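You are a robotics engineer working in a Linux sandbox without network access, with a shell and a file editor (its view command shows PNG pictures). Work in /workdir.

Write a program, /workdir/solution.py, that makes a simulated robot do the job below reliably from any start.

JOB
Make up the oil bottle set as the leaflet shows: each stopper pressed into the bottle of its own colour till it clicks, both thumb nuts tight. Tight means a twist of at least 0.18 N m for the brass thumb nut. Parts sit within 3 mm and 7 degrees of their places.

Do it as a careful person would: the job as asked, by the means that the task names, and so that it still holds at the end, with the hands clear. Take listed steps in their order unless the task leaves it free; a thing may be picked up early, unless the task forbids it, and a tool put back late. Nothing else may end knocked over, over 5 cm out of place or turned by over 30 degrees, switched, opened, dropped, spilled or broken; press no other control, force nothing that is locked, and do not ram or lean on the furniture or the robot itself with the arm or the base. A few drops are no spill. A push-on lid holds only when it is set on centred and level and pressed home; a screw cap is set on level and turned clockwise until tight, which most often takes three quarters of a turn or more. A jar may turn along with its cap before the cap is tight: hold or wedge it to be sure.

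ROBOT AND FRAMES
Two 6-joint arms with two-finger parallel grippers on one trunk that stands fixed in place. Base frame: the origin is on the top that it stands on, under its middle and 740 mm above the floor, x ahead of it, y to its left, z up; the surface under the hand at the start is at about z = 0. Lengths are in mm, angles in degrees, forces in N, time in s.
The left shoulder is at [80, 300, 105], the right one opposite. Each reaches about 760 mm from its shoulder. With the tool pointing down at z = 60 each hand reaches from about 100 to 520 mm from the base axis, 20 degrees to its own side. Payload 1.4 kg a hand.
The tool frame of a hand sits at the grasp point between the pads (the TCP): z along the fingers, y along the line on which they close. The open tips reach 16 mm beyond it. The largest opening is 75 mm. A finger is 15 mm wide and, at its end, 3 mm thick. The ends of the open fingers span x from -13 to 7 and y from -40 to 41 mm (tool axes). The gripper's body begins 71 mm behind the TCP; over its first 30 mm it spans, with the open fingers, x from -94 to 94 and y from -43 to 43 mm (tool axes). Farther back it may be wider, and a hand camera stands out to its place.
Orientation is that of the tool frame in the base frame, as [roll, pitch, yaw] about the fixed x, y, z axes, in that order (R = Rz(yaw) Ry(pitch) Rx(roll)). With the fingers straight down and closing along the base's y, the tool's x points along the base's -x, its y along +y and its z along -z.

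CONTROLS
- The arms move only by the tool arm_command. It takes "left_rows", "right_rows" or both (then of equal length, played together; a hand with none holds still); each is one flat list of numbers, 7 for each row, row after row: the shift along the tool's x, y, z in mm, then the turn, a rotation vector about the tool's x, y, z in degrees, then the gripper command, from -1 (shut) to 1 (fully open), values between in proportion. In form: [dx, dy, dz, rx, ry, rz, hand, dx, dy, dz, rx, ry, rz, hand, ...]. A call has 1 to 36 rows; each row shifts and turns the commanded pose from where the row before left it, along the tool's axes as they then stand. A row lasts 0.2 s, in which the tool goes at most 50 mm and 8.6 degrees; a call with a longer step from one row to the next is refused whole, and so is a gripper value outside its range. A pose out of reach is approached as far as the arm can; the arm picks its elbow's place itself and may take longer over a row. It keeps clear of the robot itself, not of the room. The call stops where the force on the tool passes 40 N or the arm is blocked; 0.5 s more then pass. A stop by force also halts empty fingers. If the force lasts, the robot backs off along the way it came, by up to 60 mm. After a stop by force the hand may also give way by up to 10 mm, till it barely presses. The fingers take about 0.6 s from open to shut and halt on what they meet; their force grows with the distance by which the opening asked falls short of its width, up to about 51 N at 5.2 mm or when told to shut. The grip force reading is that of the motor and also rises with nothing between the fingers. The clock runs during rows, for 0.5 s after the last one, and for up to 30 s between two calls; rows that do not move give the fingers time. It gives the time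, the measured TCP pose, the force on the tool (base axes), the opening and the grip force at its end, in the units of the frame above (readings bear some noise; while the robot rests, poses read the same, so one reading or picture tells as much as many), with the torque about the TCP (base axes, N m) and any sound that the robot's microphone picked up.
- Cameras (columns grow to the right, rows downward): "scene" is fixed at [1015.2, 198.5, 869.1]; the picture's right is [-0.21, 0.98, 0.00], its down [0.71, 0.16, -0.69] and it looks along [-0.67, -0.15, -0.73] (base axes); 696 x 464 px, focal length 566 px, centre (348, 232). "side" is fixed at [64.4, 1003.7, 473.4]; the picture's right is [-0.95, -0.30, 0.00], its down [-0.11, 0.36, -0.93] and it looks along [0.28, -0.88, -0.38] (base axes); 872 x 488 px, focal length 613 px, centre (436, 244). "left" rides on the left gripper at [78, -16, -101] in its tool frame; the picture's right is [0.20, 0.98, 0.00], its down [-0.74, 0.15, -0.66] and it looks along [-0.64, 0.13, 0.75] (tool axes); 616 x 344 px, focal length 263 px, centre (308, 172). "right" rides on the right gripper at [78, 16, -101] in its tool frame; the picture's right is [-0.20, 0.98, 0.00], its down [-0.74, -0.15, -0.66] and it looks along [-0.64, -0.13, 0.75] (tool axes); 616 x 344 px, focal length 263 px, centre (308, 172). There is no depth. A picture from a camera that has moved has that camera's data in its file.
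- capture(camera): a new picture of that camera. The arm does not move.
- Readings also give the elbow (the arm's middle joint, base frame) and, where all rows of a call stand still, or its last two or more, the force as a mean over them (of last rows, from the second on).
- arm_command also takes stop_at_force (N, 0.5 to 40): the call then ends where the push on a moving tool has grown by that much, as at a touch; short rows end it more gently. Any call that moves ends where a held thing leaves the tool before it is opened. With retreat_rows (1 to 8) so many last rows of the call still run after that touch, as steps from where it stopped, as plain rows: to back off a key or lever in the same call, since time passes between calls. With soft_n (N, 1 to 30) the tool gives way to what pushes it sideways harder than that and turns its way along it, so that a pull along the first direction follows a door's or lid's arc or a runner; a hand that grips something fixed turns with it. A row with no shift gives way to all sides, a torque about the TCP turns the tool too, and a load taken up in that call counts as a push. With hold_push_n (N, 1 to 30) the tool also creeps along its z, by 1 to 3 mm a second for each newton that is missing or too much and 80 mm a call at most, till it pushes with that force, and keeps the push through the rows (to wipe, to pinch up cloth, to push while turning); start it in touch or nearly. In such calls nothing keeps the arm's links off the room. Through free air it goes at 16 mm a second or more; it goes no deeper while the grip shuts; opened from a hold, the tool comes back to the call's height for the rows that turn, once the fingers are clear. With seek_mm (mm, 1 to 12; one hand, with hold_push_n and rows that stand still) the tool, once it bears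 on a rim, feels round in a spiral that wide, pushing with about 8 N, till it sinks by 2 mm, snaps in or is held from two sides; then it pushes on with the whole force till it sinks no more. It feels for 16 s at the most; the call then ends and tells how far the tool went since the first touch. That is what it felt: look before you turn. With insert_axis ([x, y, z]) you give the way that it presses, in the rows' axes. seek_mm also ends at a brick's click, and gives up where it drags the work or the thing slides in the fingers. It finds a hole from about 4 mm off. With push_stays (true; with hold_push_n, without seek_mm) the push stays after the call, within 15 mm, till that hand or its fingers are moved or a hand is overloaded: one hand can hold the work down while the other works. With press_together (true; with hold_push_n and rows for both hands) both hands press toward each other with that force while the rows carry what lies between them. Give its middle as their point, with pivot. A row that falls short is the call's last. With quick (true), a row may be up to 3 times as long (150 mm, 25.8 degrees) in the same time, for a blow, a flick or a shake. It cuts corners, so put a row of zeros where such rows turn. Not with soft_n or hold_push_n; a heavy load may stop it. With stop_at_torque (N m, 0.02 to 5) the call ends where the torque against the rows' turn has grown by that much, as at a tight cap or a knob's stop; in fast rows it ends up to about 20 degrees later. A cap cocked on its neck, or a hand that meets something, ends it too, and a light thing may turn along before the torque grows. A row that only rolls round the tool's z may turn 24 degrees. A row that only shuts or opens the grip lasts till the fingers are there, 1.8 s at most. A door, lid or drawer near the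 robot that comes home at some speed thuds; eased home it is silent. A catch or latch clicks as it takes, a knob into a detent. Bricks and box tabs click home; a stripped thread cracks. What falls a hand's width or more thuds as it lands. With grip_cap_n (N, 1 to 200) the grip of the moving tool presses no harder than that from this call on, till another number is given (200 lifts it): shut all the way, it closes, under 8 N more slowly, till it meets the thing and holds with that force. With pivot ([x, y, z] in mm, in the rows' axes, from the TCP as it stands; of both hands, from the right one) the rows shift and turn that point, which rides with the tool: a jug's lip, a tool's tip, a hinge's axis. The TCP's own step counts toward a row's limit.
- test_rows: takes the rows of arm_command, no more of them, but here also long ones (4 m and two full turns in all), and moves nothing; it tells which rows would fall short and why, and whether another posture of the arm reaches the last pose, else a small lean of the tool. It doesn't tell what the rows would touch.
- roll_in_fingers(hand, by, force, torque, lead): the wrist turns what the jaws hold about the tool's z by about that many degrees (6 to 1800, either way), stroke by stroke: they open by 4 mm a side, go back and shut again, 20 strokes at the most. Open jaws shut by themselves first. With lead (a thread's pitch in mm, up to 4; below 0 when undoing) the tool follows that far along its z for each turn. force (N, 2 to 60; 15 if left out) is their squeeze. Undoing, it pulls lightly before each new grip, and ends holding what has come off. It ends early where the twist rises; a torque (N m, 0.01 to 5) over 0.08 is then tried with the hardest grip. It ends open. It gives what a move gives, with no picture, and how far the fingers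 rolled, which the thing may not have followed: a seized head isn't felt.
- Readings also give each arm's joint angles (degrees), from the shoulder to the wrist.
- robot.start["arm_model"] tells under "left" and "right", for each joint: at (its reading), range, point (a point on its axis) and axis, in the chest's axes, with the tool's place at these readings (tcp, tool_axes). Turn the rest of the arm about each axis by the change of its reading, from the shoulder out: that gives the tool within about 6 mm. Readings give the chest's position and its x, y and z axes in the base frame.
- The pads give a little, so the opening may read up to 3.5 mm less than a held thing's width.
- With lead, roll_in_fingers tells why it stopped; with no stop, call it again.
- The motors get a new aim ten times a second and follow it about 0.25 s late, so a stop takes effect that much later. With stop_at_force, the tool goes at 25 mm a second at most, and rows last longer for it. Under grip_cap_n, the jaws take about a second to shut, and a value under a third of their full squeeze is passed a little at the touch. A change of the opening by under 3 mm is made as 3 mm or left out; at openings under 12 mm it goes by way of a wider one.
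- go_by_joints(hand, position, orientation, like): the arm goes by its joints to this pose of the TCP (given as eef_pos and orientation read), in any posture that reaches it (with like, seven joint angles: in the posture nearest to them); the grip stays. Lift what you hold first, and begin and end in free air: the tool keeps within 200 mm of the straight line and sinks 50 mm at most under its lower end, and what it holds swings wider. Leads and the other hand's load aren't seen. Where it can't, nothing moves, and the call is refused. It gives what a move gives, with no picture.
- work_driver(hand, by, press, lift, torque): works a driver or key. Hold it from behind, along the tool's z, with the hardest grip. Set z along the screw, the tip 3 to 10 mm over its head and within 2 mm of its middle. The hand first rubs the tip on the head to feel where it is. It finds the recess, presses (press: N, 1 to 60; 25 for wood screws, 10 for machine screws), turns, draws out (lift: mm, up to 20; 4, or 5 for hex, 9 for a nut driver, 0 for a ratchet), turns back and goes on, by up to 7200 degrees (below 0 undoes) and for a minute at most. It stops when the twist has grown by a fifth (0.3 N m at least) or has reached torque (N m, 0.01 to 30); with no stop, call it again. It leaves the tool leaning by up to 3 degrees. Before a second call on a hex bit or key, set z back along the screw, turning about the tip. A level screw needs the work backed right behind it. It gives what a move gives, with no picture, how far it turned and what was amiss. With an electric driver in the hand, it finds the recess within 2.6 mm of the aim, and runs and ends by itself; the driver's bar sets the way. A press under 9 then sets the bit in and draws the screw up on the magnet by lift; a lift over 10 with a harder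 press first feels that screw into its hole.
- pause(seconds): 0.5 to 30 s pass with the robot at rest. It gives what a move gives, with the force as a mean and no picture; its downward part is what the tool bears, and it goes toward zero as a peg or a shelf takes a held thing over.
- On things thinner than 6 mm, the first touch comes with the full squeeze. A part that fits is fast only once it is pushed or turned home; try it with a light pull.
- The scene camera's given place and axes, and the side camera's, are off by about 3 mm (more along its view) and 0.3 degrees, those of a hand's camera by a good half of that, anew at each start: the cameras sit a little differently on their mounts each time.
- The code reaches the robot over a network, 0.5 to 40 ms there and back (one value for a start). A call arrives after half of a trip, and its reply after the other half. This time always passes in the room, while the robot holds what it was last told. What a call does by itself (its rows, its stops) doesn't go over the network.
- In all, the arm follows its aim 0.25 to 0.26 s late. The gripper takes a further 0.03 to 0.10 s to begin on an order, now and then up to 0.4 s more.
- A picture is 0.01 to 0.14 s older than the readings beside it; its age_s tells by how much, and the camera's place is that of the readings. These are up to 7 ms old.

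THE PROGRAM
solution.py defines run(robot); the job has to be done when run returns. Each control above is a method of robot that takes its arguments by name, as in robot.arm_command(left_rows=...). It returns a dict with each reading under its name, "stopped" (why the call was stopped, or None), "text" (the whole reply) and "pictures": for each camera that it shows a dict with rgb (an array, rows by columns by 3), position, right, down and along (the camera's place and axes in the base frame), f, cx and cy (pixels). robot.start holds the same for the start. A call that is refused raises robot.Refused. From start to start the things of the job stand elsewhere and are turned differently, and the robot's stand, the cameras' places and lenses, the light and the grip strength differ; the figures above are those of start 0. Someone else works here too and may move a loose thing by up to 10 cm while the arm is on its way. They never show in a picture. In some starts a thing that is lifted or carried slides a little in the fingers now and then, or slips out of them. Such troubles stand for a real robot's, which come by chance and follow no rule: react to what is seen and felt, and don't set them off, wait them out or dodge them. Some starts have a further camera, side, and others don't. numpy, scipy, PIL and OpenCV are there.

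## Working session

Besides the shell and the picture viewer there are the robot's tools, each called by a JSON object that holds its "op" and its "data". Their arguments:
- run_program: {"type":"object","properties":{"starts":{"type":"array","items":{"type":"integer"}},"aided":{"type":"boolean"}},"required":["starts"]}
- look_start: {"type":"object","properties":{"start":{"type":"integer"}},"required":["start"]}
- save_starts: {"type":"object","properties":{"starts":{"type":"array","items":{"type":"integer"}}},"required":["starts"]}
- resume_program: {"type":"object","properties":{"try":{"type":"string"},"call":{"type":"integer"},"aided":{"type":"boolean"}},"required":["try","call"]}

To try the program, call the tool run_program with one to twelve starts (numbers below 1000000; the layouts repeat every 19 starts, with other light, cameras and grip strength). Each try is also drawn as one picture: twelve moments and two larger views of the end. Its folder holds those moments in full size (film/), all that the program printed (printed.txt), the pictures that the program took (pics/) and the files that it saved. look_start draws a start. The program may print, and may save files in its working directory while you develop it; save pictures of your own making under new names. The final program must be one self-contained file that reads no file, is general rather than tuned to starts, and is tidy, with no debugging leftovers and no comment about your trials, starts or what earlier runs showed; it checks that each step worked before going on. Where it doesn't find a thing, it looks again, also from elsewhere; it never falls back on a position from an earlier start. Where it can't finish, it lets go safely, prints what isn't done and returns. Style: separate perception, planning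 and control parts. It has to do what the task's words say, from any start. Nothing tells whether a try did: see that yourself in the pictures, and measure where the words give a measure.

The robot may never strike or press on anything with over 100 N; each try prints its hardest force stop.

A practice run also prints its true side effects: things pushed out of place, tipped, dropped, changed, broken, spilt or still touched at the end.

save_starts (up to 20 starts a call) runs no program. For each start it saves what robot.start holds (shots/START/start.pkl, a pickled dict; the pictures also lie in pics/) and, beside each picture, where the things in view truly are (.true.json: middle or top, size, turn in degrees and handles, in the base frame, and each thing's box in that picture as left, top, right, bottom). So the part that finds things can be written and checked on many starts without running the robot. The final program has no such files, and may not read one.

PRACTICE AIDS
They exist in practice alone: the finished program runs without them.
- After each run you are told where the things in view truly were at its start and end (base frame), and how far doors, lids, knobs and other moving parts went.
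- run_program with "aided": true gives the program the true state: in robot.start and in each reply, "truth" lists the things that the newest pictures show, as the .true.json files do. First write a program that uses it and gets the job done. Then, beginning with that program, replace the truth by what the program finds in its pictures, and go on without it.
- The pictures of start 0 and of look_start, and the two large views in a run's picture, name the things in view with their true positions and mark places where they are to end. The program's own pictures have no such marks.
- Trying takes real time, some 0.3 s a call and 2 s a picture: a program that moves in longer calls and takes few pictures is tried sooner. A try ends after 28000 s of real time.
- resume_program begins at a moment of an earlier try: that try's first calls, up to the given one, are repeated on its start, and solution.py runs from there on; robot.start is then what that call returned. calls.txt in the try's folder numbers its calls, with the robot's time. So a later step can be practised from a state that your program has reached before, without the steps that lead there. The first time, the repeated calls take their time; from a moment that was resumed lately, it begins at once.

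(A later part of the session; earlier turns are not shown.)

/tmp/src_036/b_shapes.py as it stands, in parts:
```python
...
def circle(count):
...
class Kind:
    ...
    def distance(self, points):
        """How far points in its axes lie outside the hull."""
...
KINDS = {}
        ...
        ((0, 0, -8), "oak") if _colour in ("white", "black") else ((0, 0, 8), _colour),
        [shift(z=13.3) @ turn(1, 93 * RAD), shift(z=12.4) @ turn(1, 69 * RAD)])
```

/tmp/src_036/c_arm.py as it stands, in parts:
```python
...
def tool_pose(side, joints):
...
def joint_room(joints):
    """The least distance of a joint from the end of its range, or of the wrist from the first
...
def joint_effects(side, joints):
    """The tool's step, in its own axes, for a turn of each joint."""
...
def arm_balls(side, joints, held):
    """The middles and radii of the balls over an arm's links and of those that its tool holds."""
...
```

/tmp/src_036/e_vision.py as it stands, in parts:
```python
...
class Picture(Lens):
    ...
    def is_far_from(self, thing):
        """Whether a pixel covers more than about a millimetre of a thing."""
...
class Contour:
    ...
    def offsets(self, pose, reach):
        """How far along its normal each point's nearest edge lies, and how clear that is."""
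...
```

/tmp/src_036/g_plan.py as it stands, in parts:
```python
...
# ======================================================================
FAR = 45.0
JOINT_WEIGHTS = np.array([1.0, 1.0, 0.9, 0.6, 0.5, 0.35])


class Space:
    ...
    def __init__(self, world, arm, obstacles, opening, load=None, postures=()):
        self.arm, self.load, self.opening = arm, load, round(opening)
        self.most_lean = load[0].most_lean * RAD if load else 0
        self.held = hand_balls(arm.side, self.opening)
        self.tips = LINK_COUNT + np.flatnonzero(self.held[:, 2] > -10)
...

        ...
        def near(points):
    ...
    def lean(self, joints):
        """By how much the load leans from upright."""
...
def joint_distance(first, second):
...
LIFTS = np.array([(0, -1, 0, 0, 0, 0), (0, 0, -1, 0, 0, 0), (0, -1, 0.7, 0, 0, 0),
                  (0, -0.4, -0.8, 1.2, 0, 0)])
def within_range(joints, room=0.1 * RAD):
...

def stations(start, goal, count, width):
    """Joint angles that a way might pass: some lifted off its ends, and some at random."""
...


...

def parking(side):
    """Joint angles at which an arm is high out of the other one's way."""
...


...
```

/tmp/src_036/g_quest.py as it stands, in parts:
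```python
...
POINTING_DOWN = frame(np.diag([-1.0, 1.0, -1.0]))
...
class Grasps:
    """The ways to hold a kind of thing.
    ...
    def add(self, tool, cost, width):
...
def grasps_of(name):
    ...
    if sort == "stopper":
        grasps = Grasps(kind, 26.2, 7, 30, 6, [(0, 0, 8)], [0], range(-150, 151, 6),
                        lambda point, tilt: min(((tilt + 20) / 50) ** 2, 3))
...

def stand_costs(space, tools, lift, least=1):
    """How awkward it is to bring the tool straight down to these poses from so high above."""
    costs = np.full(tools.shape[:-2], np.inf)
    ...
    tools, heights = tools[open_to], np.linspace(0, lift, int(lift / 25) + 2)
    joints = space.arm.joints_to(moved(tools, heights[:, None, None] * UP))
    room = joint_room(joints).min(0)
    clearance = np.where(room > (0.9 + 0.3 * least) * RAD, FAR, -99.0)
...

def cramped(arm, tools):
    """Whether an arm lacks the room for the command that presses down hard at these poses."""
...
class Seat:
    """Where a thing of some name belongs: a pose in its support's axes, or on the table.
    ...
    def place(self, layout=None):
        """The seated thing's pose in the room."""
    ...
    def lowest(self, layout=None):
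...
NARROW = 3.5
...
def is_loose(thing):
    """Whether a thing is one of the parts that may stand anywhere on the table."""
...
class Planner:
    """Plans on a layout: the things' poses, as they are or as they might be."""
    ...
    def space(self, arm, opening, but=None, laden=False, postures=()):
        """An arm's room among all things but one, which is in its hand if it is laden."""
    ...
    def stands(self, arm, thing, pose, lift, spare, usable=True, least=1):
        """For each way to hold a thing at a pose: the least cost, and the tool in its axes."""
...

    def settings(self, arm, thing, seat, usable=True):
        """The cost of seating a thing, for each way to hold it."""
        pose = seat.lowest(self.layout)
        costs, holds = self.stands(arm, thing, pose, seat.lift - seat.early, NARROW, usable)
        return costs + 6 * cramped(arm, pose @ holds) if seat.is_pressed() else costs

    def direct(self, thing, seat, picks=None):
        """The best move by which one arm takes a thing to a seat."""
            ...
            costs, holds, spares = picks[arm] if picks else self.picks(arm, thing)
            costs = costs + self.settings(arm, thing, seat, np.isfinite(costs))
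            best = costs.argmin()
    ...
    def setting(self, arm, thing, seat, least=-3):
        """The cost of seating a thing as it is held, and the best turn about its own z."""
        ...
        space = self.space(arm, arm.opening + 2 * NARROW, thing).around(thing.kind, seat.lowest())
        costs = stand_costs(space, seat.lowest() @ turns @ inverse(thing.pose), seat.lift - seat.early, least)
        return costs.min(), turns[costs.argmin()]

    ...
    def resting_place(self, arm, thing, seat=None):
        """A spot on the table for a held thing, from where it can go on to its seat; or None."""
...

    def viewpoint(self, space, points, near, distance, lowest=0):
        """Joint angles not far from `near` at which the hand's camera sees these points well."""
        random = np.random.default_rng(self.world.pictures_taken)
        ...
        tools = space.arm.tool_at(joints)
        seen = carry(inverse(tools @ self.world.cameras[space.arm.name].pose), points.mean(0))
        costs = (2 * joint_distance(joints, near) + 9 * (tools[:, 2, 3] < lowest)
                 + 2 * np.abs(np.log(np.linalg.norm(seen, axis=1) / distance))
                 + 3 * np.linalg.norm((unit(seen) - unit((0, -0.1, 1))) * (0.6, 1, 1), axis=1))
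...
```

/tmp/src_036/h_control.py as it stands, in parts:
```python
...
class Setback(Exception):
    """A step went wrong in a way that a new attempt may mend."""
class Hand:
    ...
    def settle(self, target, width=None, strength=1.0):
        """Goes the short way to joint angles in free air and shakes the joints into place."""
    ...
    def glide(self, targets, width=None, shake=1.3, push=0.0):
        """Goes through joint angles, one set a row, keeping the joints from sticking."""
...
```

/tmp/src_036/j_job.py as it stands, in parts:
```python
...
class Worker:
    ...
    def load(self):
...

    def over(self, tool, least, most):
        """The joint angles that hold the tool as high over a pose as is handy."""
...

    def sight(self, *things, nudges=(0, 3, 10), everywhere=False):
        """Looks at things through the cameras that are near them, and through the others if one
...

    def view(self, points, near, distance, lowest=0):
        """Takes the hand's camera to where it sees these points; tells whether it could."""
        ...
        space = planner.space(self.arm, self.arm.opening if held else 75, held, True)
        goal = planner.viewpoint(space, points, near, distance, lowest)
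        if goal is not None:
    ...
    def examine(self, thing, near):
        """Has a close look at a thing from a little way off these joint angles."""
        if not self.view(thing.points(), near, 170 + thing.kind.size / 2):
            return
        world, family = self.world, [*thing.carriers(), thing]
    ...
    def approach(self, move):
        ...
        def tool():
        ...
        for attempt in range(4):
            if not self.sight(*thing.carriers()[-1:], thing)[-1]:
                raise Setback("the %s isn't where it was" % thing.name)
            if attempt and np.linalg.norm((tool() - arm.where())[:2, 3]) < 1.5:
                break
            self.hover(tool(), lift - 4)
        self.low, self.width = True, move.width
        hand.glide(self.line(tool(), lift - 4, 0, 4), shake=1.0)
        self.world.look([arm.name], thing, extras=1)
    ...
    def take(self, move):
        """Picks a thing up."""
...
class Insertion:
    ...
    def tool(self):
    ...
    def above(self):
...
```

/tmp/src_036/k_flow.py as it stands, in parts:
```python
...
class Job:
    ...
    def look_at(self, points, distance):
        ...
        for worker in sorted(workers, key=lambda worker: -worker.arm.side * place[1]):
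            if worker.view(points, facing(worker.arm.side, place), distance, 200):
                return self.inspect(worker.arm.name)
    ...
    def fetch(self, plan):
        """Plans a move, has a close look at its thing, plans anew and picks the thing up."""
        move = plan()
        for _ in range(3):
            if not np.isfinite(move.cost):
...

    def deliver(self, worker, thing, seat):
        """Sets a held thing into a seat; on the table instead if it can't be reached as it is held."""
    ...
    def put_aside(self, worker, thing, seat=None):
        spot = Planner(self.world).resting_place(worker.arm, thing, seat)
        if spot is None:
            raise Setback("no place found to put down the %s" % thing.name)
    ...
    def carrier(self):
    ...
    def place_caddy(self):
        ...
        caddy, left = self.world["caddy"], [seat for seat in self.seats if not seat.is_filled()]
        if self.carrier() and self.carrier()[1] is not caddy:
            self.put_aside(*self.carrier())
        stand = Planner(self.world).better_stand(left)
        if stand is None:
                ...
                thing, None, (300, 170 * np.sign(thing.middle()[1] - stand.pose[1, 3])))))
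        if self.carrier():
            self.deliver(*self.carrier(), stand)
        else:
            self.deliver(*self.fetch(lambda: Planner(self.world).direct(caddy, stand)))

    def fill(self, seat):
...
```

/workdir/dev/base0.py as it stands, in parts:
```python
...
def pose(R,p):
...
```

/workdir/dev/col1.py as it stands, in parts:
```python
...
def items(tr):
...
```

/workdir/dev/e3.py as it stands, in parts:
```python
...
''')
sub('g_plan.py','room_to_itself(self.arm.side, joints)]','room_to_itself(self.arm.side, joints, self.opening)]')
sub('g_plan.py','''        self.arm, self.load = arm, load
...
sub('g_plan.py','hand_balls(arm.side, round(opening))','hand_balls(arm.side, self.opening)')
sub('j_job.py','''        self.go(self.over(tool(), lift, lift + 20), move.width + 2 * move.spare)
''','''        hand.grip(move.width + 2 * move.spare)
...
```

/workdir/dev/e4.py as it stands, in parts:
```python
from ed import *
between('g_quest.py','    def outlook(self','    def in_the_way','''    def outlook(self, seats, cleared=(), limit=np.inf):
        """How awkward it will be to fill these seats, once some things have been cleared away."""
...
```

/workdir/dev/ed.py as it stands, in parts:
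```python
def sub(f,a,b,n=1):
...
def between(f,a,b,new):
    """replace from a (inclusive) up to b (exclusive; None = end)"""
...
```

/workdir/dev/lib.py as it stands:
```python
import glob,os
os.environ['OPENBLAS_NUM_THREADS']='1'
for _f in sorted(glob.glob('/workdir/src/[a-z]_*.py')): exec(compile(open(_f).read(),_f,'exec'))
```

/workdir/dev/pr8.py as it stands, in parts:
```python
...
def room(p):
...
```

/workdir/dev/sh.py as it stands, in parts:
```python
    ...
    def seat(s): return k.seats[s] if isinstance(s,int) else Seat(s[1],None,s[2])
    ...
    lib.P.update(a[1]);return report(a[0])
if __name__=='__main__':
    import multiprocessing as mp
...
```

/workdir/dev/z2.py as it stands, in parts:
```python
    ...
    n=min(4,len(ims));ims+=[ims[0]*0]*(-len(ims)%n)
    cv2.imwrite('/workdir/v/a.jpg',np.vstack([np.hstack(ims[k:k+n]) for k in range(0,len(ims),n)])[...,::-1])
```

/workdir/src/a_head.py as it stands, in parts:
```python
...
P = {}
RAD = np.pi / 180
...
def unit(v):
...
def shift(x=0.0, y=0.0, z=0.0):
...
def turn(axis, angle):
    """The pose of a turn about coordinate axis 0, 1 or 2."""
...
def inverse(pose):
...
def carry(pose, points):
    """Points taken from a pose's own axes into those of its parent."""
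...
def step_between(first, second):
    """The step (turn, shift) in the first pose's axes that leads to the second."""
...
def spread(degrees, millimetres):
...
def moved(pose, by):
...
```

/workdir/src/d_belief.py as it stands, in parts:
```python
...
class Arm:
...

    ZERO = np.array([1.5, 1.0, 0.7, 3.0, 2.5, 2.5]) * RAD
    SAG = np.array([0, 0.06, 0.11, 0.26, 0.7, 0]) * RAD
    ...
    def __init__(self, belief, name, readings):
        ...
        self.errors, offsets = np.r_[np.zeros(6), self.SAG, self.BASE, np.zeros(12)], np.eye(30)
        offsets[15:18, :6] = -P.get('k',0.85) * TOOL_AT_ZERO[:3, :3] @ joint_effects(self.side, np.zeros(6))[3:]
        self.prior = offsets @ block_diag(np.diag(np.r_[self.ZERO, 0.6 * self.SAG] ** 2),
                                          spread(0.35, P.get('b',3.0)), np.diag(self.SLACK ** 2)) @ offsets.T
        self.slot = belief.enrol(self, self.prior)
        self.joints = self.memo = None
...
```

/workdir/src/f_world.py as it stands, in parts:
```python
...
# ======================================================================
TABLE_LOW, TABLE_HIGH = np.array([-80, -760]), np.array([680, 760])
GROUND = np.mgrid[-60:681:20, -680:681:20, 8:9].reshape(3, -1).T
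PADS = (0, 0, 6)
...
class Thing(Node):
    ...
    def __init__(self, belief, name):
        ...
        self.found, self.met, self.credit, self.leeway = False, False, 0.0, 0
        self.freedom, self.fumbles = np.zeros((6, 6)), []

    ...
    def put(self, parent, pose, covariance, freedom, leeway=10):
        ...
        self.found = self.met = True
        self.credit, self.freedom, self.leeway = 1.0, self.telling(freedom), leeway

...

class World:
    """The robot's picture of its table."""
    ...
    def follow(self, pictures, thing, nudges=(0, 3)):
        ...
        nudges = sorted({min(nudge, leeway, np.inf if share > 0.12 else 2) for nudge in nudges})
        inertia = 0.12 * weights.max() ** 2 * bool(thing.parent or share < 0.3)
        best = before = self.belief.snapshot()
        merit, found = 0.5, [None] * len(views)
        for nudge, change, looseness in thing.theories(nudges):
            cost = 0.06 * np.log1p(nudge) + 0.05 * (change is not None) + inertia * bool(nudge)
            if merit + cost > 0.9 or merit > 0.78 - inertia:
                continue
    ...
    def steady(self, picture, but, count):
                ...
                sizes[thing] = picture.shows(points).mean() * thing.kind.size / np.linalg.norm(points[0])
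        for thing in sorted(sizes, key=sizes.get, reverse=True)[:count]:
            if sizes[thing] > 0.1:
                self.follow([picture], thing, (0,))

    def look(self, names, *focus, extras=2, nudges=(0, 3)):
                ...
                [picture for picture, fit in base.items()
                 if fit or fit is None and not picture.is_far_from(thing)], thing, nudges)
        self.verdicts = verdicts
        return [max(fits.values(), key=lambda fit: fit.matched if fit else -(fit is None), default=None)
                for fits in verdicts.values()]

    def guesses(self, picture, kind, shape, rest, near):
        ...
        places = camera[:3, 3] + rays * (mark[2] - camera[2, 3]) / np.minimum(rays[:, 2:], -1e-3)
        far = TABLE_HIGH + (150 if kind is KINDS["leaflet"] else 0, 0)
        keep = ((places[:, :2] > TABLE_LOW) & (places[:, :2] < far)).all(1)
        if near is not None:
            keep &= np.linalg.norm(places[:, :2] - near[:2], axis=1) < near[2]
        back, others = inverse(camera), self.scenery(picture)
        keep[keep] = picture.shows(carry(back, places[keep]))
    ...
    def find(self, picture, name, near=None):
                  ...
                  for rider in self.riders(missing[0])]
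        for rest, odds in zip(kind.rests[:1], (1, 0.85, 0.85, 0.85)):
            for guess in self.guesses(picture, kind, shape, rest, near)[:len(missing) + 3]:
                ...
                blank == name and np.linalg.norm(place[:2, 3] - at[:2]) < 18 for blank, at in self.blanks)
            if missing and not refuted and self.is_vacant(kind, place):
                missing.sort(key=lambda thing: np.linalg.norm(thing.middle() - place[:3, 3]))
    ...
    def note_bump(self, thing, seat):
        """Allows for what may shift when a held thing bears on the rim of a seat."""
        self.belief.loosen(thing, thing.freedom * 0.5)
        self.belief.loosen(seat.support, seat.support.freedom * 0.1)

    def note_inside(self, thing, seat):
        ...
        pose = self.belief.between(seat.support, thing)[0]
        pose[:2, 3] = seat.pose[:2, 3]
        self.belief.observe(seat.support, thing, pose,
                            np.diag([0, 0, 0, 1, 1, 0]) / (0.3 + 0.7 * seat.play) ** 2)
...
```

```bash
cd /workdir; cat dev/dv.py dev/dbg.py | head -120; python - <<'E'
import sys; sys.path.insert(0,'/workdir/dev')
from dv import *
LAY=pickle.load(open('/workdir/dev/lay.pkl','rb'))
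import matplotlib
E
```

```text
import sys; sys.path.insert(0,'/workdir/dev')
import lib
from lib import *
import pickle,time,json
from m import mont
np.set_printoptions(precision=2,suppress=True,linewidth=170)
DEG=np.array([1/RAD]*3+[1]*3)
def overlay(pic,items,S=2):
    im=cv2.resize((255*(pic.rgb/255)**.75).astype(np.uint8),None,fx=S,fy=S,interpolation=cv2.INTER_CUBIC)
    for it in items:
        c,p=it[:2];col=it[2] if len(it)>2 else (0,255,255)
        if len(c):
            for u in c.drawn(p)[0]: cv2.circle(im,tuple(np.round((u+.5)*S-.5).astype(int)),1 if S>2.5 else 0,col,-1)
    return im
def truth_pose(t):
    n=t['name'];c=np.array(t['centre'],float);Rz=turn(2,t['yaw']*RAD)
    if 'stopper' in n: return shift(*c)@Rz@turn(1,t['tilt']*RAD)@shift(z=-1)
    z=6 if 'divider' in n else 23 if 'handle' in n else 0
    return shift(c[0],c[1],z if t['tilt']==0 and t['foot_top_z'][0]<24 else t['foot_top_z'][0])@Rz
from dv import *
import lib,os
from rec import Recorder
T0=time.time();S={'w':None,'r':None}
def fm(a): return '['+' '.join('%.1f'%v for v in a)+']' if isinstance(a,np.ndarray) else str(a)
def say(*a):
    if not a: return
    with open('say.txt','a') as f: f.write('%d #%d p%d '%(time.time()-T0,S['r'].n,S['w'].pictures_taken if S['w'] else 0)+' '.join(fm(x) for x in a)+'\n')
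lib.say=say;lib.DEG=DEG
_look=World.look
def look(s,names,*focus,**k):
    S['w']=s;r=_look(s,names,*focus,**k);os.makedirs('ov',exist_ok=True)
    for i,p in enumerate(s.pictures):
        it=[];n=s.pictures_taken-len(names)+1+i;R=[s.verdicts[t].get(p) for t in focus]
        for t,f in zip(focus,R):
            T=s.belief.between(p.camera,t)[0];it.append((Contour(p,t.kind.shape,T,s.scenery(p,[t])),T,(0,255,255) if f else (255,0,0)))
        im=overlay(p,it,2);cv2.putText(im,'p%d '%n+' '.join('%s %s'%(t.name,'%.2f'%f.matched if f else f) for t,f in zip(focus,R)),(5,22),0,.7,(255,255,0),2)
        cv2.imwrite('ov/%d.jpg'%n,im[...,::-1],[1,85])
    return r
World.look=look
def wrap(robot):
    S['r']=Recorder(robot);return S['r']
def save_state(k,name):
    r=k.world.robot;k.world.robot=None;pic=k.world.pictures;k.world.pictures=[];k.world.verdicts={}
    for h in k.crew.values(): h.hand.robot=None
    kinds=[t.kind for t in k.world.things]
    for t in k.world.things: t.kind=None
    pickle.dump(k,open(f'state_{r.n}_{name}.pkl','wb'))
    for t,x in zip(k.world.things,kinds): t.kind=x
    k.world.robot=r;k.world.pictures=pic
    for h in k.crew.values(): h.hand.robot=r
def load_state(path,r):
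    k=pickle.load(open(path,'rb'));k.world.robot=r;r.n=int(os.path.basename(path).split('_')[1]);S['w']=k.world;k.world.pictures=[]
    for t in k.world.things: t.kind=KINDS[t.name]
    for h in k.crew.values(): h.hand.robot=r
    return k
def tr(key):
    return [(t['centre'],t['yaw'],t['tilt']) for t in S['r'].truth or [] if key in t['name']]Traceback (most recent call last):
  File "<stdin>", line 4, in <module>
ModuleNotFoundError: No module named 'matplotlib'
```

```bash
cd /workdir; cat > dev/pl.py <<'E'
from dv import *
LAY=pickle.load(open('/workdir/dev/lay.pkl','rb'))
def draw(lay,s=0.26,txt=''):
    im=np.full((int(900*s),int(1400*s),3),235,np.uint8)
    px=lambda p:np.int32(np.c_[(700-p[:,1])*s,(760-p[:,0])*s])
    for y in (300,-300): cv2.circle(im,tuple(px(np.array([[60,y]]))[0].tolist()),int(42*s),(0,0,0),1)
    cv2.circle(im,tuple(px(np.array([[0,0]]))[0].tolist()),int(42*s),(0,0,0),1)
    for n,T in lay:
        k=KINDS[n];c={'caddy':(0,90,200),'nut':(0,190,220),'collar':(0,0,255),'leaflet':(160,160,160)}.get(n,(200,0,200) if 'stopper' in n else (0,130,0) if 'bottle' in n else (150,90,30))
        cv2.fillConvexPoly(im,cv2.convexHull(px(carry(T,k.bounds))),c)
    cv2.putText(im,txt,(2,12),0,0.45,(0,0,0));cv2.rectangle(im,(0,0),im.shape[1::-1],(0,0,0),1)
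    return im
def sheet(lays,names):
    ims=[draw(l,txt=str(n)) for l,n in zip(lays,names)];ims+=[ims[0]*0]*(-len(ims)%4)
    cv2.imwrite('/workdir/v/a.jpg',np.vstack([np.hstack(ims[i:i+4]) for i in range(0,len(ims),4)]))
if __name__=='__main__':
    sheet([LAY[i] for i in range(19)],range(19));print([len(LAY[i]) for i in range(19)])
E
python dev/pl.py
```

```text
[22, 22, 22, 22, 22, 22, 21, 21, 21, 22, 20, 22, 22, 22, 22, 22, 22, 22, 22]
```

View /workdir/v/a.jpg

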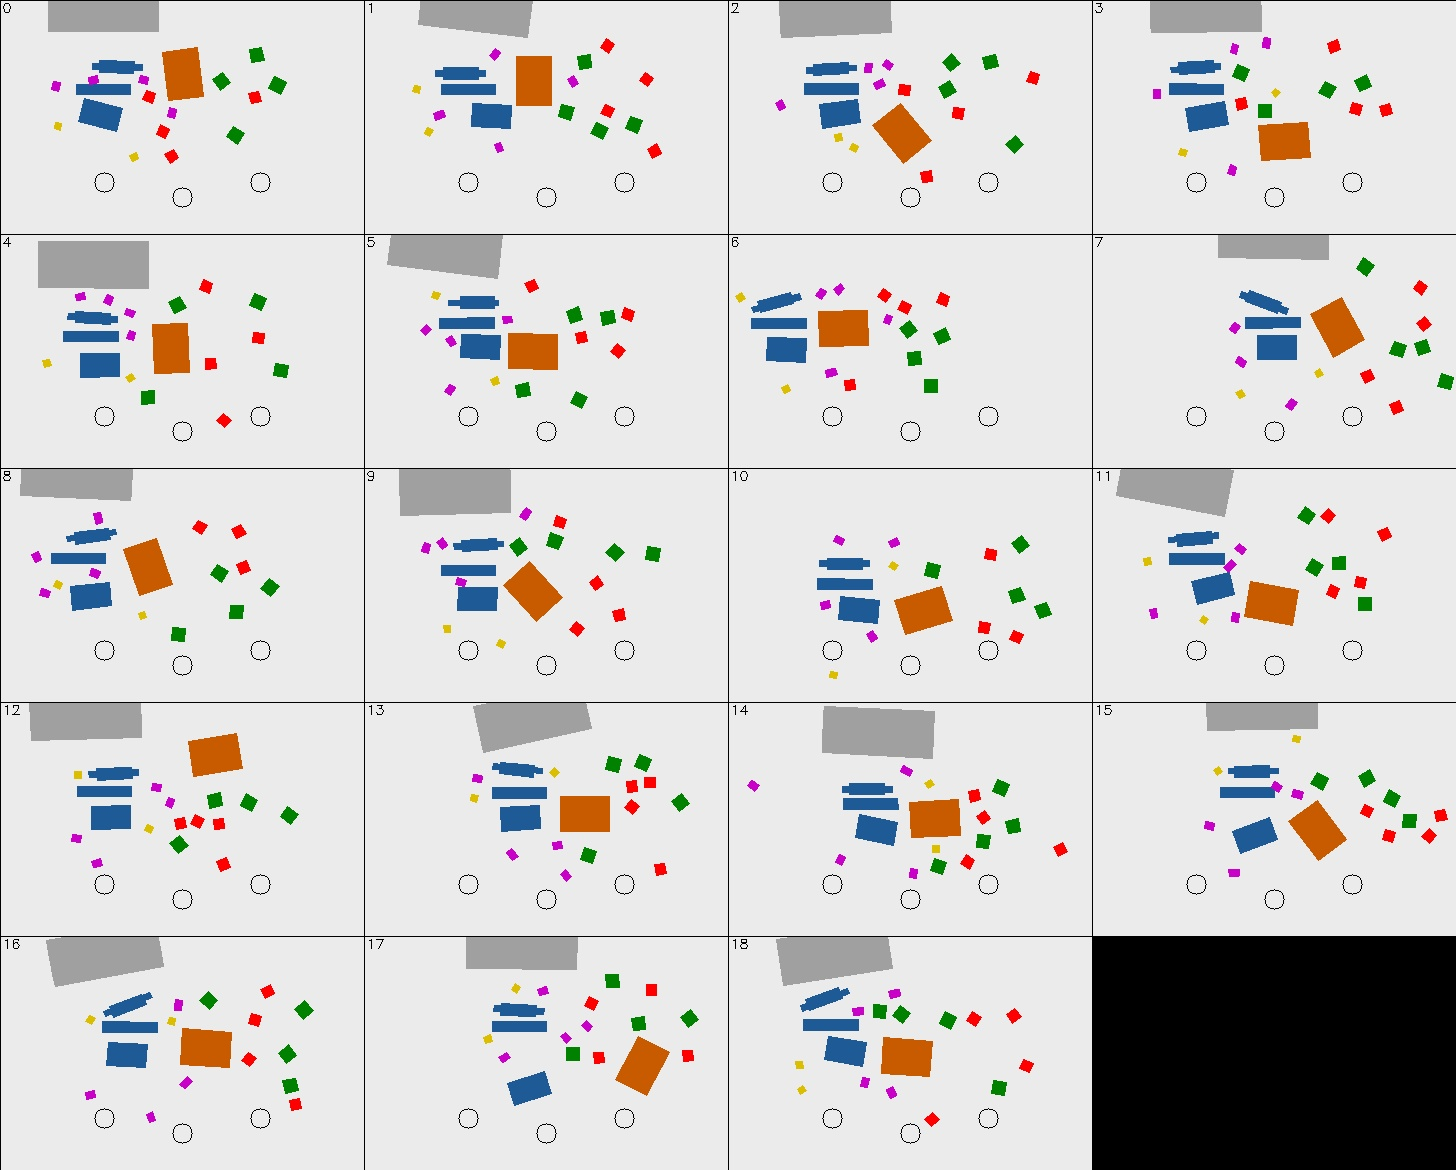

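```bash
cd /workdir; cat > /tmp/e1.py <<'E'
import sys; sys.path.insert(0,'/workdir/dev')
from ed import *
sub('a_head.py',"P = {}\n","")
sub('d_belief.py',"""        offsets[15:18, :6] = -P.get('k',0.85) * TOOL_AT_ZERO[:3, :3] @ joint_effects(self.side, np.zeros(6))[3:]
        self.prior = offsets @ block_diag(np.diag(np.r_[self.ZERO, 0.6 * self.SAG] ** 2),
                                          spread(0.35, P.get('b',3.0)), np.diag(self.SLACK ** 2)) @ offsets.T
""","""        offsets[15:18, :6] = -(tool_pose(self.side, self.MIDDLE)[:3, :3]
                               @ joint_effects(self.side, self.MIDDLE)[3:])
        self.prior = offsets @ block_diag(np.diag(np.r_[self.ZERO, 0.6 * self.SAG] ** 2),
                                          spread(0.35, 3), np.diag(self.SLACK ** 2)) @ offsets.T
""")
sub('d_belief.py',"    ZERO = np","    MIDDLE = np.array([0, 20, -8, -12, 0, 0]) * RAD\n    ZERO = np")
sub('b_shapes.py',"[shift(z=13.3) @ turn(1, 93 * RAD), shift(z=12.4) @ turn(1, 69 * RAD)])","[shift(z=13.3) @ turn(1, 93 * RAD)])")
sub('f_world.py',"zip(kind.rests[:1], (1, 0.85, 0.85, 0.85))","zip(kind.rests, (1, 0.85, 0.85, 0.85))")
# search region
sub('f_world.py',"TABLE_LOW, TABLE_HIGH = np.array([-80, -760]), np.array([680, 760])\nGROUND = np.mgrid[-60:681:20,","TABLE_LOW, TABLE_HIGH = np.array([-80, -760]), np.array([640, 760])\nGROUND = np.mgrid[-60:661:20,")
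sub('f_world.py',"""        far = TABLE_HIGH + (150 if kind is KINDS["leaflet"] else 0, 0)
        keep = ((places[:, :2] > TABLE_LOW) & (places[:, :2] < far)).all(1)
        if near is not None:
            keep &= np.linalg.norm(places[:, :2] - near[:2], axis=1) < near[2]
""","""        keep = on_ground(kind, places, near)
""")
sub('f_world.py',"""            if missing and not refuted and self.is_vacant(kind, place):""","""            if (missing and not refuted and self.is_vacant(kind, place)
                    and (near or on_ground(kind, place[:3, 3]))):""")
sub('f_world.py',"class World:",'''def on_ground(kind, places, near=None):
    """Which places lie where a kind of thing may stand, or else near a place (x, y, radius)."""
    if near:
        return np.linalg.norm(places[..., :2] - near[:2], axis=-1) < near[2]
    far = TABLE_HIGH + (230 if kind is KINDS["leaflet"] else 0, 0)
    return ((places[..., :2] > TABLE_LOW) & (places[..., :2] < far)).all(-1)


class World:''')
# doubt about the arm
sub('f_world.py',"""        for thing in sorted(sizes, key=sizes.get, reverse=True)[:count]:
            if sizes[thing] > 0.1:
                self.follow([picture], thing, (0,))
""",'''        marks = [thing for thing in sorted(sizes, key=sizes.get, reverse=True) if sizes[thing] > 0.1]
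        fits = [self.follow([picture], thing, (0,))[picture] for thing in marks[:count]]
        if False in fits and not any(fits):
            self.reorient(picture, marks[:3], 2)

    def reorient(self, picture, things, needed):
        """Fits things that don't show as they should, allowing that a hand's camera lies farther
        off than was thought.  Gives the first one's fit, or False if too few of them fit well."""
        arm, before = picture.camera.parent, self.belief.snapshot()
        if arm and len(things) >= needed:
            self.belief.loosen(arm, 0.15 * arm.prior)
            self.register(picture)
            fits = [self.follow([picture], thing, (0,))[picture] for thing in things]
            say("reorient", arm.name, [(thing.name, fit and round(fit.matched, 2)) for thing, fit in zip(things, fits)])
            if sum(bool(fit) and fit.matched > 0.72 for fit in fits) >= needed:
                return fits[0]
            self.belief.restore(before)
        return False
''')
sub('f_world.py',"""                 if fit or fit is None and not picture.is_far_from(thing)], thing, nudges)
""","""                 if fit or fit is None and not picture.is_far_from(thing)], thing, nudges)
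            for picture, fit in verdicts[thing].items():
                if fit is False and thing.parent is None and any(verdicts[thing].values()):
                    verdicts[thing][picture] = self.reorient(picture, [thing], 1)
""")
# bumps make pivots cheap
sub('f_world.py',"        self.freedom, self.fumbles = np.zeros((6, 6)), []","        self.freedom, self.fumbles, self.bumps = np.zeros((6, 6)), [], 0")
sub('f_world.py',"        self.credit, self.freedom, self.leeway = 1.0, self.telling(freedom), leeway","        self.credit, self.freedom, self.leeway, self.bumps = 1.0, self.telling(freedom), leeway, 0")
sub('f_world.py',"bool(thing.parent or share < 0.3)\n","bool(thing.parent or share < 0.3)\n        faith = 0.3 if thing.bumps > 1 else 1\n")
sub('f_world.py',"""            cost = 0.06 * np.log1p(nudge) + 0.05 * (change is not None) + inertia * bool(nudge)
            if merit + cost > 0.9 or merit > 0.78 - inertia:""","""            cost = faith * (0.06 * np.log1p(nudge) + 0.05 * (change is not None) + inertia * bool(nudge))
            if merit + cost > 0.9 or merit > 0.9 - faith * (0.12 + inertia):""")
sub('f_world.py',"        self.belief.loosen(thing, thing.freedom * 0.5)\n","        thing.bumps += 1\n        self.belief.loosen(thing, thing.freedom * 0.5)\n")
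sub('f_world.py',"        pose[:2, 3] = seat.pose[:2, 3]\n","        pose[:2, 3], thing.bumps = seat.pose[:2, 3], 0\n")
E
python /tmp/e1.py; cat dev/sh.py; (python dev/sh.py "" > /tmp/sh1.txt 2>&1 &) ; sleep 1
```

```text
"""sh.py RUN... : passive replay of the perception events of runs with the present code; errors against the truth"""
from rp import *
import collections
World.look=dbg._look
MID={n:k.middle for n,k in KINDS.items()}
def true_of(truth,t):
    key=t.name.replace(' bottle',' oil bottle');c=[x for x in truth if key in x['name']]
    if not c: return None
    x=min(c,key=lambda x:np.linalg.norm(x['centre']-t.middle()))
    return x if np.linalg.norm(x['centre']-t.middle())<22 else None
def err(truth,t):
    x=true_of(truth,t);return None if x is None else t.middle()-x['centre']
def events(run):
    if os.path.exists(rundir(run)+'/events.pk'): E=pickle.load(open(rundir(run)+'/events.pk','rb'))
    else:
        f=open(rundir(run)+'/events2.pk','rb');E=[]
        while True:
            try: E.append(pickle.load(f))
            except EOFError: break
    out=[]
    for e in E:
        if e[0]=='look' and isinstance(e[2],str):
            p=out[-1] if out else 'x'
            if p[0]=='look' and p[3]==e[3] and e[2] not in p[2] and e[1]==p[1]+len(p[2]) and e[3]: p[2].append(e[2]);continue
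            e=('look',e[1],[e[2]],e[3],e[4])
        if e[0]=='recheck':
            p=out.pop();e=('recheck2',p[1],p[2][0],e[1],(p[4].get('extras',2),))
        out.append(e)
    return out
def shadow(run,last=9999,verbose=None):
    k=restore(run,'s');F=S['r'];lib.say=lambda *a:None;EV=events(run)
    old=k.world;n=F.n;w=k.world=World(F);S['w']=w
    for i in range(1,n+1):
        if F.L[i]['name']=='capture': F.i=i-1;w.inspect(F.L[i]['kw']['camera'])
        else: w.read(F.L[i]['r'])
    T=[]
    for o in old.things:
        t=min([t for t in w.named(o.name) if t not in T],key=lambda t:np.linalg.norm(t.middle()-o.middle()));T.append(t)
        if o.found and not t.found: t.put(T[old.things.index(o.parent)] if o.parent else None,o.pose,sliding(o.pose,5,5),o.freedom)
        if t.found and t.kind.turns in (2,4):
            a=yaw_of(inverse(t.where())@o.where());u=2*np.pi/t.kind.turns;w.belief.recast(t,turn(2,round(a/u)*u))
    w.things=T;S['survey']=[np.hypot(*e[:2]) for t in w.known() if (e:=err(F.L[0]['r']['truth'],t)) is not None]
    def seat(s): return k.seats[s] if isinstance(s,int) else Seat(s[1],None,s[2])
    k.seats=seats_of(w)
    fits={};truth=None;rec=[]
    for n,e in enumerate(EV):
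        if e[0] in('read','look','inspect'): truth=F.L[e[1]]['r'].get('truth') or truth
        if e[0]=='read': w.read(F.L[e[1]]['r'])
        elif e[0]=='look':
            F.i=e[1]-1;F.n=F.i;r=w.look(e[2],*[T[i] for i in e[3]],**e[4]);fits=dict(zip(e[3],r))
            held=[t for t in w.known() if t.parent in w.arms.values()]
            sup=[T[i] for i in e[3] if T[i] not in held and T[i].name!='handle']
            if held and sup and held[0] in [T[i] for i in e[3]] and truth and np.linalg.norm((held[0].middle()-w['caddy'].middle())[:2])<100:
                a,b,c=err(truth,held[0]),err(truth,sup[-1]),err(truth,w['caddy'])
                if a is not None and b is not None and c is not None:
                    rec.append((w.pictures_taken,T.index(held[0]),held[0].name,a-b,a-c,b-c,e[2][0],[f and round(float(f.matched),2) for f in r],np.degrees(np.arccos(min(1,held[0].where()[2,2])))-true_of(truth,held[0])['tilt']))
                    if verbose and verbose[0]<=w.pictures_taken<=verbose[1]: print(rec[-1][0],e[2],held[0].name,'held',fm(a-c),'sup',fm(b-c),rec[-1][-2],'tilt %.0f/%d'%(np.degrees(np.arccos(min(1,held[0].where()[2,2]))),true_of(truth,held[0])['tilt']))
            if w.pictures_taken>=last: break
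        elif e[0]=='inspect': F.i=e[1]-1;w.inspect(e[2])
        elif e[0]=='recheck2': F.i=e[1]-1;w.recheck(e[2],T[e[3]],*e[4])
        elif e[0]=='judge': w.judge(T[e[1]],fits.get(e[1]))
        elif e[0]=='lose': w.lose(T[e[1]])
        elif e[0]=='grasp': w.note_grasp(w.arms[e[1]],T[e[2]],e[3])
        elif e[0]=='release': w.note_release(T[e[1]],seat(e[2]),e[3])
        elif e[0]=='inside': w.note_inside(T[e[1]],seat(e[2]))
        elif e[0]=='bump': w.note_bump(T[e[1]],seat(e[2]))
        elif e[0]=='touch': w.note_touch(w.arms[e[1]])
        elif e[0]=='turn': w.note_turn(T[e[1]],seat(e[2]),e[3])
    return k,rec
LAST={'035_start27':400,'033_start22':283,'034_start23':149,'033_start24':159,'034_start19':380,'034_start21':225,'034_start20':323}
def report(run):
    k,rec=shadow(run,LAST.get(run,9999));g=collections.OrderedDict()
    for r in rec:
        if r[6] in SIDES: g.setdefault((r[1],r[2]),[]).append(r)
    out=[];allv=[]
    for (i,n),v in g.items():
        E=np.array([x[3] for x in v[1:6] or v]);l=np.hypot(E[:,0],E[:,1]);allv.append((l.mean(),l.max(),np.abs(E[:,2]).mean()))
        out.append('%s %.1f/%.1f z%+.1f'%(''.join(x[:3] for x in n.split()),l.mean(),l.max(),E[:,2].mean())+(' t%+.0f'%np.mean([x[-1] for x in v[:6]]) if 'stopper' in n else ''))
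    return run,allv,out,[n.split()[-1] for i,n in g],[np.r_[a.side,a.errors[:12]/RAD,a.errors[12:18]*DEG] for a in k.world.arms.values()],S['survey']
def job(a):
    lib.P.update(a[1]);return report(a[0])
if __name__=='__main__':
    import multiprocessing as mp
    runs=os.environ.get('RUNS','035_start21 035_start25 035_start26 035_start27 036_start28 036_start29 036_start30 036_start31').split();base=dict(getattr(lib,'P',{}));lib.P=getattr(lib,'P',{})
    for v in sys.argv[1:] or ['']:
        with mp.Pool(2) as p: R=p.map(job,[(r,{**base,**eval('dict(%s)'%v)}) for r in runs],1)
        A=np.vstack([r[1] for r in R]);N=np.array(sum([r[3] for r in R],[]))
        print(v,'=> mean %.2f max %.2f z %.2f worst'%tuple(A.mean(0)),np.sort(A[:,1])[-4:].round(1),' '.join('%s %.2f'%(n[:3],A[N==n,0].mean()) for n in sorted(set(N))),flush=True)
        print('   survey',[round(float(max(r[5])),1) for r in R],'mean %.2f'%np.mean([np.mean(r[5]) for r in R]))
        if os.environ.get('REG'):
            E=np.vstack([r[4] for r in R]);np.set_printoptions(precision=2,suppress=True,linewidth=150);print('mean',E.mean(0)[1:]);print('sd',E.std(0)[1:]);X=np.c_[E[:,1:7],np.ones(len(E))]
            for i,n in zip(range(13,19),'rx ry rz x y z'.split()):
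                c=np.linalg.solve(X.T@X+0.1*np.eye(7),X.T@E[:,i]);print(n,c,'res',(E[:,i]-X@c).std().round(2))
        if os.environ.get('V'):
            for r in R: print('  ',r[0][-2:],' '.join(x for x in r[2] if re.match(os.environ['V'],x)))
```

```bash
cd /workdir; cat > /tmp/e2.py <<'E'
import sys; sys.path.insert(0,'/workdir/dev')
from ed import *
sub('g_plan.py',"        self.arm, self.load, self.opening = arm, load, round(opening)\n","        self.arm, self.load, self.opening = arm, load, round(opening)\n        self.random = np.random.default_rng(world.pictures_taken)\n")
between('g_plan.py',"def stations(","def parking(",'''def stations(ends, count, width, random):
    """Joint angles that a way might pass: some lifted off its ends, and some at random."""
    lifts = np.vstack([LIFTS * size * RAD for size in (5, 11, 19, 30)])
    part = np.clip(random.uniform(-0.3, 1.3, (count, 1)), 0, 1)
    scatter = random.normal(size=(count, 6)) * random.uniform(0, width * RAD, (count, 1))
    scatter += LIFTS[random.integers(0, 4, count)] * random.uniform(0, 2 * width * RAD, (count, 1))
    return within_range(np.vstack([ends[0] + lifts, ends[1] + lifts,
                                   ends[0] + (ends[1] - ends[0]) * part + scatter]), 1.5 * RAD)


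def shortest_way(want, nodes):
    """The shortest way from the first node to the second, by way of others, that lacks no room."""
    lengths = joint_distance(nodes[:, None], nodes)
    costs, checked = lengths + 0.08, set()
    for _ in range(100):
        total, before = dijkstra(costs, indices=0, return_predecessors=True)
        if not np.isfinite(total[1]):
            break
        route = [1]
        while route[0] != 0:
            route.insert(0, before[route[0]])
        for edge in sorted(set(zip(route[:-1], route[1:])) - checked):
            joints = np.linspace(*nodes[list(edge)], int(lengths[edge] / STRIDE) + 3)
            lack = want(joints)
            if lack.max() > 0:
                away = joint_distance(nodes, joints[lack.argmax()])
                costs += 0.15 * (away[:, None] + away < 1.02 * lengths)
                costs[edge] = costs[edge[::-1]] = np.inf
                break
            checked.add(edge)
        else:
            return nodes[route[1:]]
    return None


def free_parts(want, starts, targets):
    """What part of each straight line in joint space can be gone before room is lacking."""
    strides = STRIDE / np.maximum(joint_distance(starts, targets), STRIDE)
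    gone, going = np.zeros(len(starts)), np.ones(len(starts), bool)
    while going.any():
        ahead = np.minimum(gone + strides, 1)
        going[going] = want((starts + (targets - starts) * ahead[:, None])[going]) <= 0
        gone[going] = ahead[going]
        going &= gone < 1
    return gone


def winding_way(want, ends, random):
    """A way that is found by growing chains of joint angles from both ends, till two meet."""
    trees = [[ends[:1]], [ends[1:]]]
    for own, other in [trees, trees[::-1]] * 20:
        tips, aims = (np.array([chain[-1] for chain in tree]) for tree in (own, other))
        meet = np.argsort(joint_distance(aims[:, None], tips).min(1)
                          * random.uniform(1, 3, len(aims)))[:6]
        scatter = random.normal(size=(40, 6)) * (np.ptp(ends, axis=0) / 2 + 35 * RAD)
        targets = np.vstack([aims[meet], ends.mean(0) + scatter])
        nearest = joint_distance(targets[:, None], tips).argmin(1)
        starts, level = tips[nearest], slice(-20, None)
        targets[level, 3] = starts[level, 1:4].sum(1) - targets[level, 1:3].sum(1)
        targets[level, 4] = starts[level, 4]
        gone = free_parts(want, starts, targets)
        for k in np.flatnonzero(gone[:len(meet)] == 1):
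            chain = np.vstack([own[nearest[k]], other[meet[k]][::-1]])
            chain = chain if own is trees[0] else chain[::-1]
            way = shortest_way(want, np.vstack([ends, chain[1:-1]]))
            return chain[1:] if way is None else way
        reached = starts + (targets - starts) * 0.8 * gone[:, None]
        own += [np.vstack([own[nearest[k]], reached[k]])
                for k in np.flatnonzero(joint_distance(starts, reached) > STRIDE)]
    return None


def find_way(space, start, goal):
    """Waypoints in joint space that lead to the goal with room to spare; None if none is found."""
    ends = np.array([start, goal])
    at_ends = space.gaps(ends)
    at_ends = np.minimum(at_ends - 1, at_ends * 0.8)
    least_room = min(joint_room(ends).min(), 0) - 0.1 * RAD
    most_lean = max(space.most_lean, space.lean(ends).max() + 2 * RAD) if space.most_lean else 0

    def lacking(margin, joints):
        """How much room is lacking at each of these joint angles; near the ends less will do."""
        away = joint_distance(joints[:, None], ends)[..., None] / RAD
        lack = (np.minimum(margin, (at_ends + 0.6 * away).min(1)) - space.gaps(joints)).max(1)
        lack = np.maximum(lack, (least_room - joint_room(joints)) / RAD)
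        return np.maximum(lack, (space.lean(joints) - most_lean) / RAD) if most_lean else lack

    for margin, count, width in ((22, 0, 0), (22, 200, 14), (15, 600, 25), (9, 900, 30), (4, 999, 15)):
        want, nodes = functools.partial(lacking, margin), stations(ends, count, width, space.random)
        way = shortest_way(want, np.vstack([ends, nodes[lacking(margin + 4, nodes) < 0][:160]]))
        if way is None and margin < 12:
            way = winding_way(want, ends, space.random)
            say("winding", margin, None if way is None else len(way))
        if way is not None:
            return way
    return None


''')
sub('g_plan.py',"FAR = 45.0\n","FAR = 45.0\nSTRIDE = 1.5 * RAD\n")
sub('g_quest.py','''def stand_costs(space, tools, lift, least=1):
    """How awkward it is to bring the tool straight down to these poses from so high above."""''','''def way_up(tools):
    """The most upright way along which open fingers leave a thing without brushing it."""
    return unit(UP - tools[..., :3, 1] * tools[..., 2:3, 1])


def stand_costs(space, tools, lift, least=1):
    """How awkward it is to bring the tool down to these poses from so high above, and up again."""''')
sub('g_quest.py',"    joints = space.arm.joints_to(moved(tools, heights[:, None, None] * UP))\n","""    joints = space.arm.joints_to(np.array([moved(tools, height * UP) for height in heights]
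                                          + [moved(tools, min(lift, 36) * way_up(tools))]))
""")
sub('g_quest.py','def cramped(','''def jamming(arm, kind, holds, starts, ends):
    """A cost where a tall thing, held so, would hit the arm's links between two tool poses."""
    if kind.size < 250:
        return 0
    joints = np.linspace(*np.broadcast_arrays(arm.joints_to(starts), arm.joints_to(ends)), 30)
    joints = np.nan_to_num(joints)
    middles, radii = arm_balls(arm.side, joints, np.zeros((0, 4)))
    gaps = kind.distance(carry(holds @ inverse(tool_pose(arm.side, joints)), middles)) - radii
    return 40 * (gaps.min((0, -1)) < 2)


def cramped(''')
sub('g_quest.py','''    def settings(self, arm, thing, seat, usable=True):
        """The cost of seating a thing, for each way to hold it."""
        pose = seat.lowest(self.layout)
        costs, holds = self.stands(arm, thing, pose, seat.lift - seat.early, NARROW, usable)
''','''    def settings(self, arm, thing, seat, usable=True, starts=None):
        """The cost of seating a thing, for each way to hold it, coming from these tool poses."""
        pose = seat.lowest(self.layout)
        costs, holds = self.stands(arm, thing, pose, seat.lift - seat.early, NARROW, usable)
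        if starts is not None:
            costs[usable] += jamming(arm, thing.kind, holds[usable], starts[usable], pose @ holds[usable])
''')
sub('g_quest.py',"costs = costs + self.settings(arm, thing, seat, np.isfinite(costs))","costs = costs + self.settings(arm, thing, seat, np.isfinite(costs),\n                                          self.layout[thing] @ holds)")
sub('g_quest.py',"""        costs = stand_costs(space, seat.lowest() @ turns @ inverse(thing.pose), seat.lift - seat.early, least)
""","""        tools = seat.lowest() @ turns @ inverse(thing.pose)
        costs = stand_costs(space, tools, seat.lift - seat.early, least)
        costs += jamming(arm, thing.kind, inverse(thing.pose), arm.where(), tools)
""")
sub('g_quest.py',"Grasps(kind, 26.2, 7, 30, 6,","Grasps(kind, 26.2, 7, 34, 6,")
sub('g_quest.py','''    def viewpoint(self, space, points, near, distance, lowest=0):
        """Joint angles not far from `near` at which the hand's camera sees these points well."""''','''    def viewpoint(self, space, points, near, distance, lowest=0, shunned=np.zeros(3)):
        """Joint angles not far from `near` at which the hand's camera sees these points well, and
        not along a shunned line."""''')
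sub('g_quest.py',"""        seen = carry(inverse(tools @ self.world.cameras[space.arm.name].pose), points.mean(0))
        costs = (2 * joint_distance(joints, near) + 9 * (tools[:, 2, 3] < lowest)
""","""        eyes = tools @ self.world.cameras[space.arm.name].pose
        seen = carry(inverse(eyes), points.mean(0))
        costs = (2 * joint_distance(joints, near) + 9 * (tools[:, 2, 3] < lowest)
                 + 4 * (unit(eyes[:, :3, 3] - points.mean(0)) @ shunned) ** 2
""")
between('j_job.py',"    def over(self","    def sight(",'''    def up(self, tool):
        return UP if self.load() else way_up(tool)

    def over(self, tool, least, most):
        """The joint angles that hold the tool as high over a pose as is handy."""
        joints = self.arm.joints_to(moved(tool, np.outer(np.linspace(most, least, 8), self.up(tool))))
        return joints[np.argmax(np.minimum(joint_room(joints), 1.5 * RAD))]

    def line(self, tool, start, end, step):
        """The joint angles, a row apart, on the way up through a tool pose."""
        heights = np.linspace(start, end, int(abs(end - start) / step) + 2)[1:]
        joints = self.arm.joints_to(moved(tool, np.outer(heights, self.up(tool))))
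        joints = joints[joint_room(joints) > -1.5 * RAD]
        if not len(joints):
            raise Setback("that is out of the %s arm's reach" % self.arm.name)
        return within_range(joints, 0.3 * RAD)

    def hover(self, tool, height):
        self.hand.settle(self.line(tool, height + 1, height, 9)[-1])

    def rise(self, least, most, width=None):
        """Lifts the tool."""
        tool, self.low = self.arm.where(), False
        top = np.linalg.norm((self.arm.tool_at(self.over(tool, least, most)) - tool)[:3, 3])
        self.hand.glide(self.line(tool, 0, np.nan_to_num(top, nan=least), 6), width, 0.8)

''')
sub('j_job.py',"def view(self, points, near, distance, lowest=0):","def view(self, points, near, distance, **wishes):")
sub('j_job.py',"planner.viewpoint(space, points, near, distance, lowest)","planner.viewpoint(space, points, near, distance, **wishes)")
sub('j_job.py',"        if not self.view(thing.points(), near, 170 + thing.kind.size / 2):\n","        axis = thing.where()[:3, 2] * (1, 1, 0)\n        if not self.view(thing.points(), near, 170 + thing.kind.size / 2, shunned=axis):\n")
sub('k_flow.py',"distance, 200):","distance, lowest=200):")
sub('j_job.py',"""thing)[-1]:
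                raise Setback("the %s isn't where it was" % thing.name)
            if attempt and np.linalg.norm((tool() - arm.where())[:2, 3]) < 1.5:
""","""thing)[-1]:
                if thing.parent is None and is_loose(thing):
                    self.world.recheck(arm.name, thing)
                raise Setback("the %s isn't where it was" % thing.name)
            aside = np.cross((tool() - arm.where())[:3, 3], self.up(tool()))
            if attempt and np.linalg.norm(aside) < 1.5:
""")
between('k_flow.py',"        move = plan()\n        for _ in range(3):","    def deliver(",'''        move, examined = plan(), []
        while np.isfinite(move.cost):
            worker, thing = self.crew[move.arm], move.thing
            if (worker, thing) in examined:
                say("==", thing.name, worker.arm.name, "%.1f" % move.cost, "to", move.seat.support and move.seat.support.name, move.seat.pose[:3, 3], "hold", step_between(np.eye(4), move.hold @ inverse(POINTING_DOWN)) * DEG)
                worker.take(move)
                return worker, thing, move.seat
            lift, seen = grasps_of(thing.name).lift, thing.where()
            worker.examine(thing, worker.over(seen @ move.hold, lift, lift + 20))
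            examined.append((worker, thing))
            change = np.abs(step_between(seen, thing.where()))
            if move.seat.support or (change > [0.1] * 3 + [8] * 3).any():
                move = plan()
        raise Setback("no way found to take the next part to its place")

''')
sub('k_flow.py',"""        if self.carrier() and self.carrier()[1] is not caddy:
            self.put_aside(*self.carrier())
""","""        if self.carrier():
            self.put_aside(*self.carrier())
""")
sub('k_flow.py',"""        if self.carrier():
            self.deliver(*self.carrier(), stand)
        else:
            self.deliver(*self.fetch(lambda: Planner(self.world).direct(caddy, stand)))
""","""        self.deliver(*self.fetch(lambda: Planner(self.world).direct(caddy, stand)))
""")
sub('k_flow.py',"""        spot = Planner(self.world).resting_place(worker.arm, thing, seat)
""",'''        """Sets a held thing on the table: a part where it suits, the caddy where it stood."""
        planner, stood = Planner(self.world), Seat(thing.name, None, worker.origin[1])
        if thing.name == "caddy" and np.isfinite(planner.setting(worker.arm, thing, stood)[0]):
            thing.fumbles.append((worker.arm, stood.pose @ inverse(thing.pose)))
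            return self.deliver(worker, thing, stood)
        spot = planner.resting_place(worker.arm, thing, seat)
''')
E
sleep 200; cat /tmp/sh1.txt
```

```text
 => mean 0.77 max 1.07 z 0.52 worst [2.1 2.6 2.9 3.1] bot 0.91 col 0.62 div 0.60 han 0.65 nut 0.90 sto 0.90
   survey [2.1, 2.2, 6.3, 4.4, 6.9, 6.0, 2.7, 4.2] mean 2.64
```

```bash
cd /workdir; grep -c "winding_way" src/g_plan.py; ls -la /tmp/e2.py; cat /tmp/sh1.txt; pgrep -af "dev/sh.py" | head -3
```

```text
0
-rw-r--r-- 1 agent agent 13593 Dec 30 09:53 /tmp/e2.py
 => mean 0.77 max 1.07 z 0.52 worst [2.1 2.6 2.9 3.1] bot 0.91 col 0.62 div 0.60 han 0.65 nut 0.90 sto 0.90
   survey [2.1, 2.2, 6.3, 4.4, 6.9, 6.0, 2.7, 4.2] mean 2.64
```

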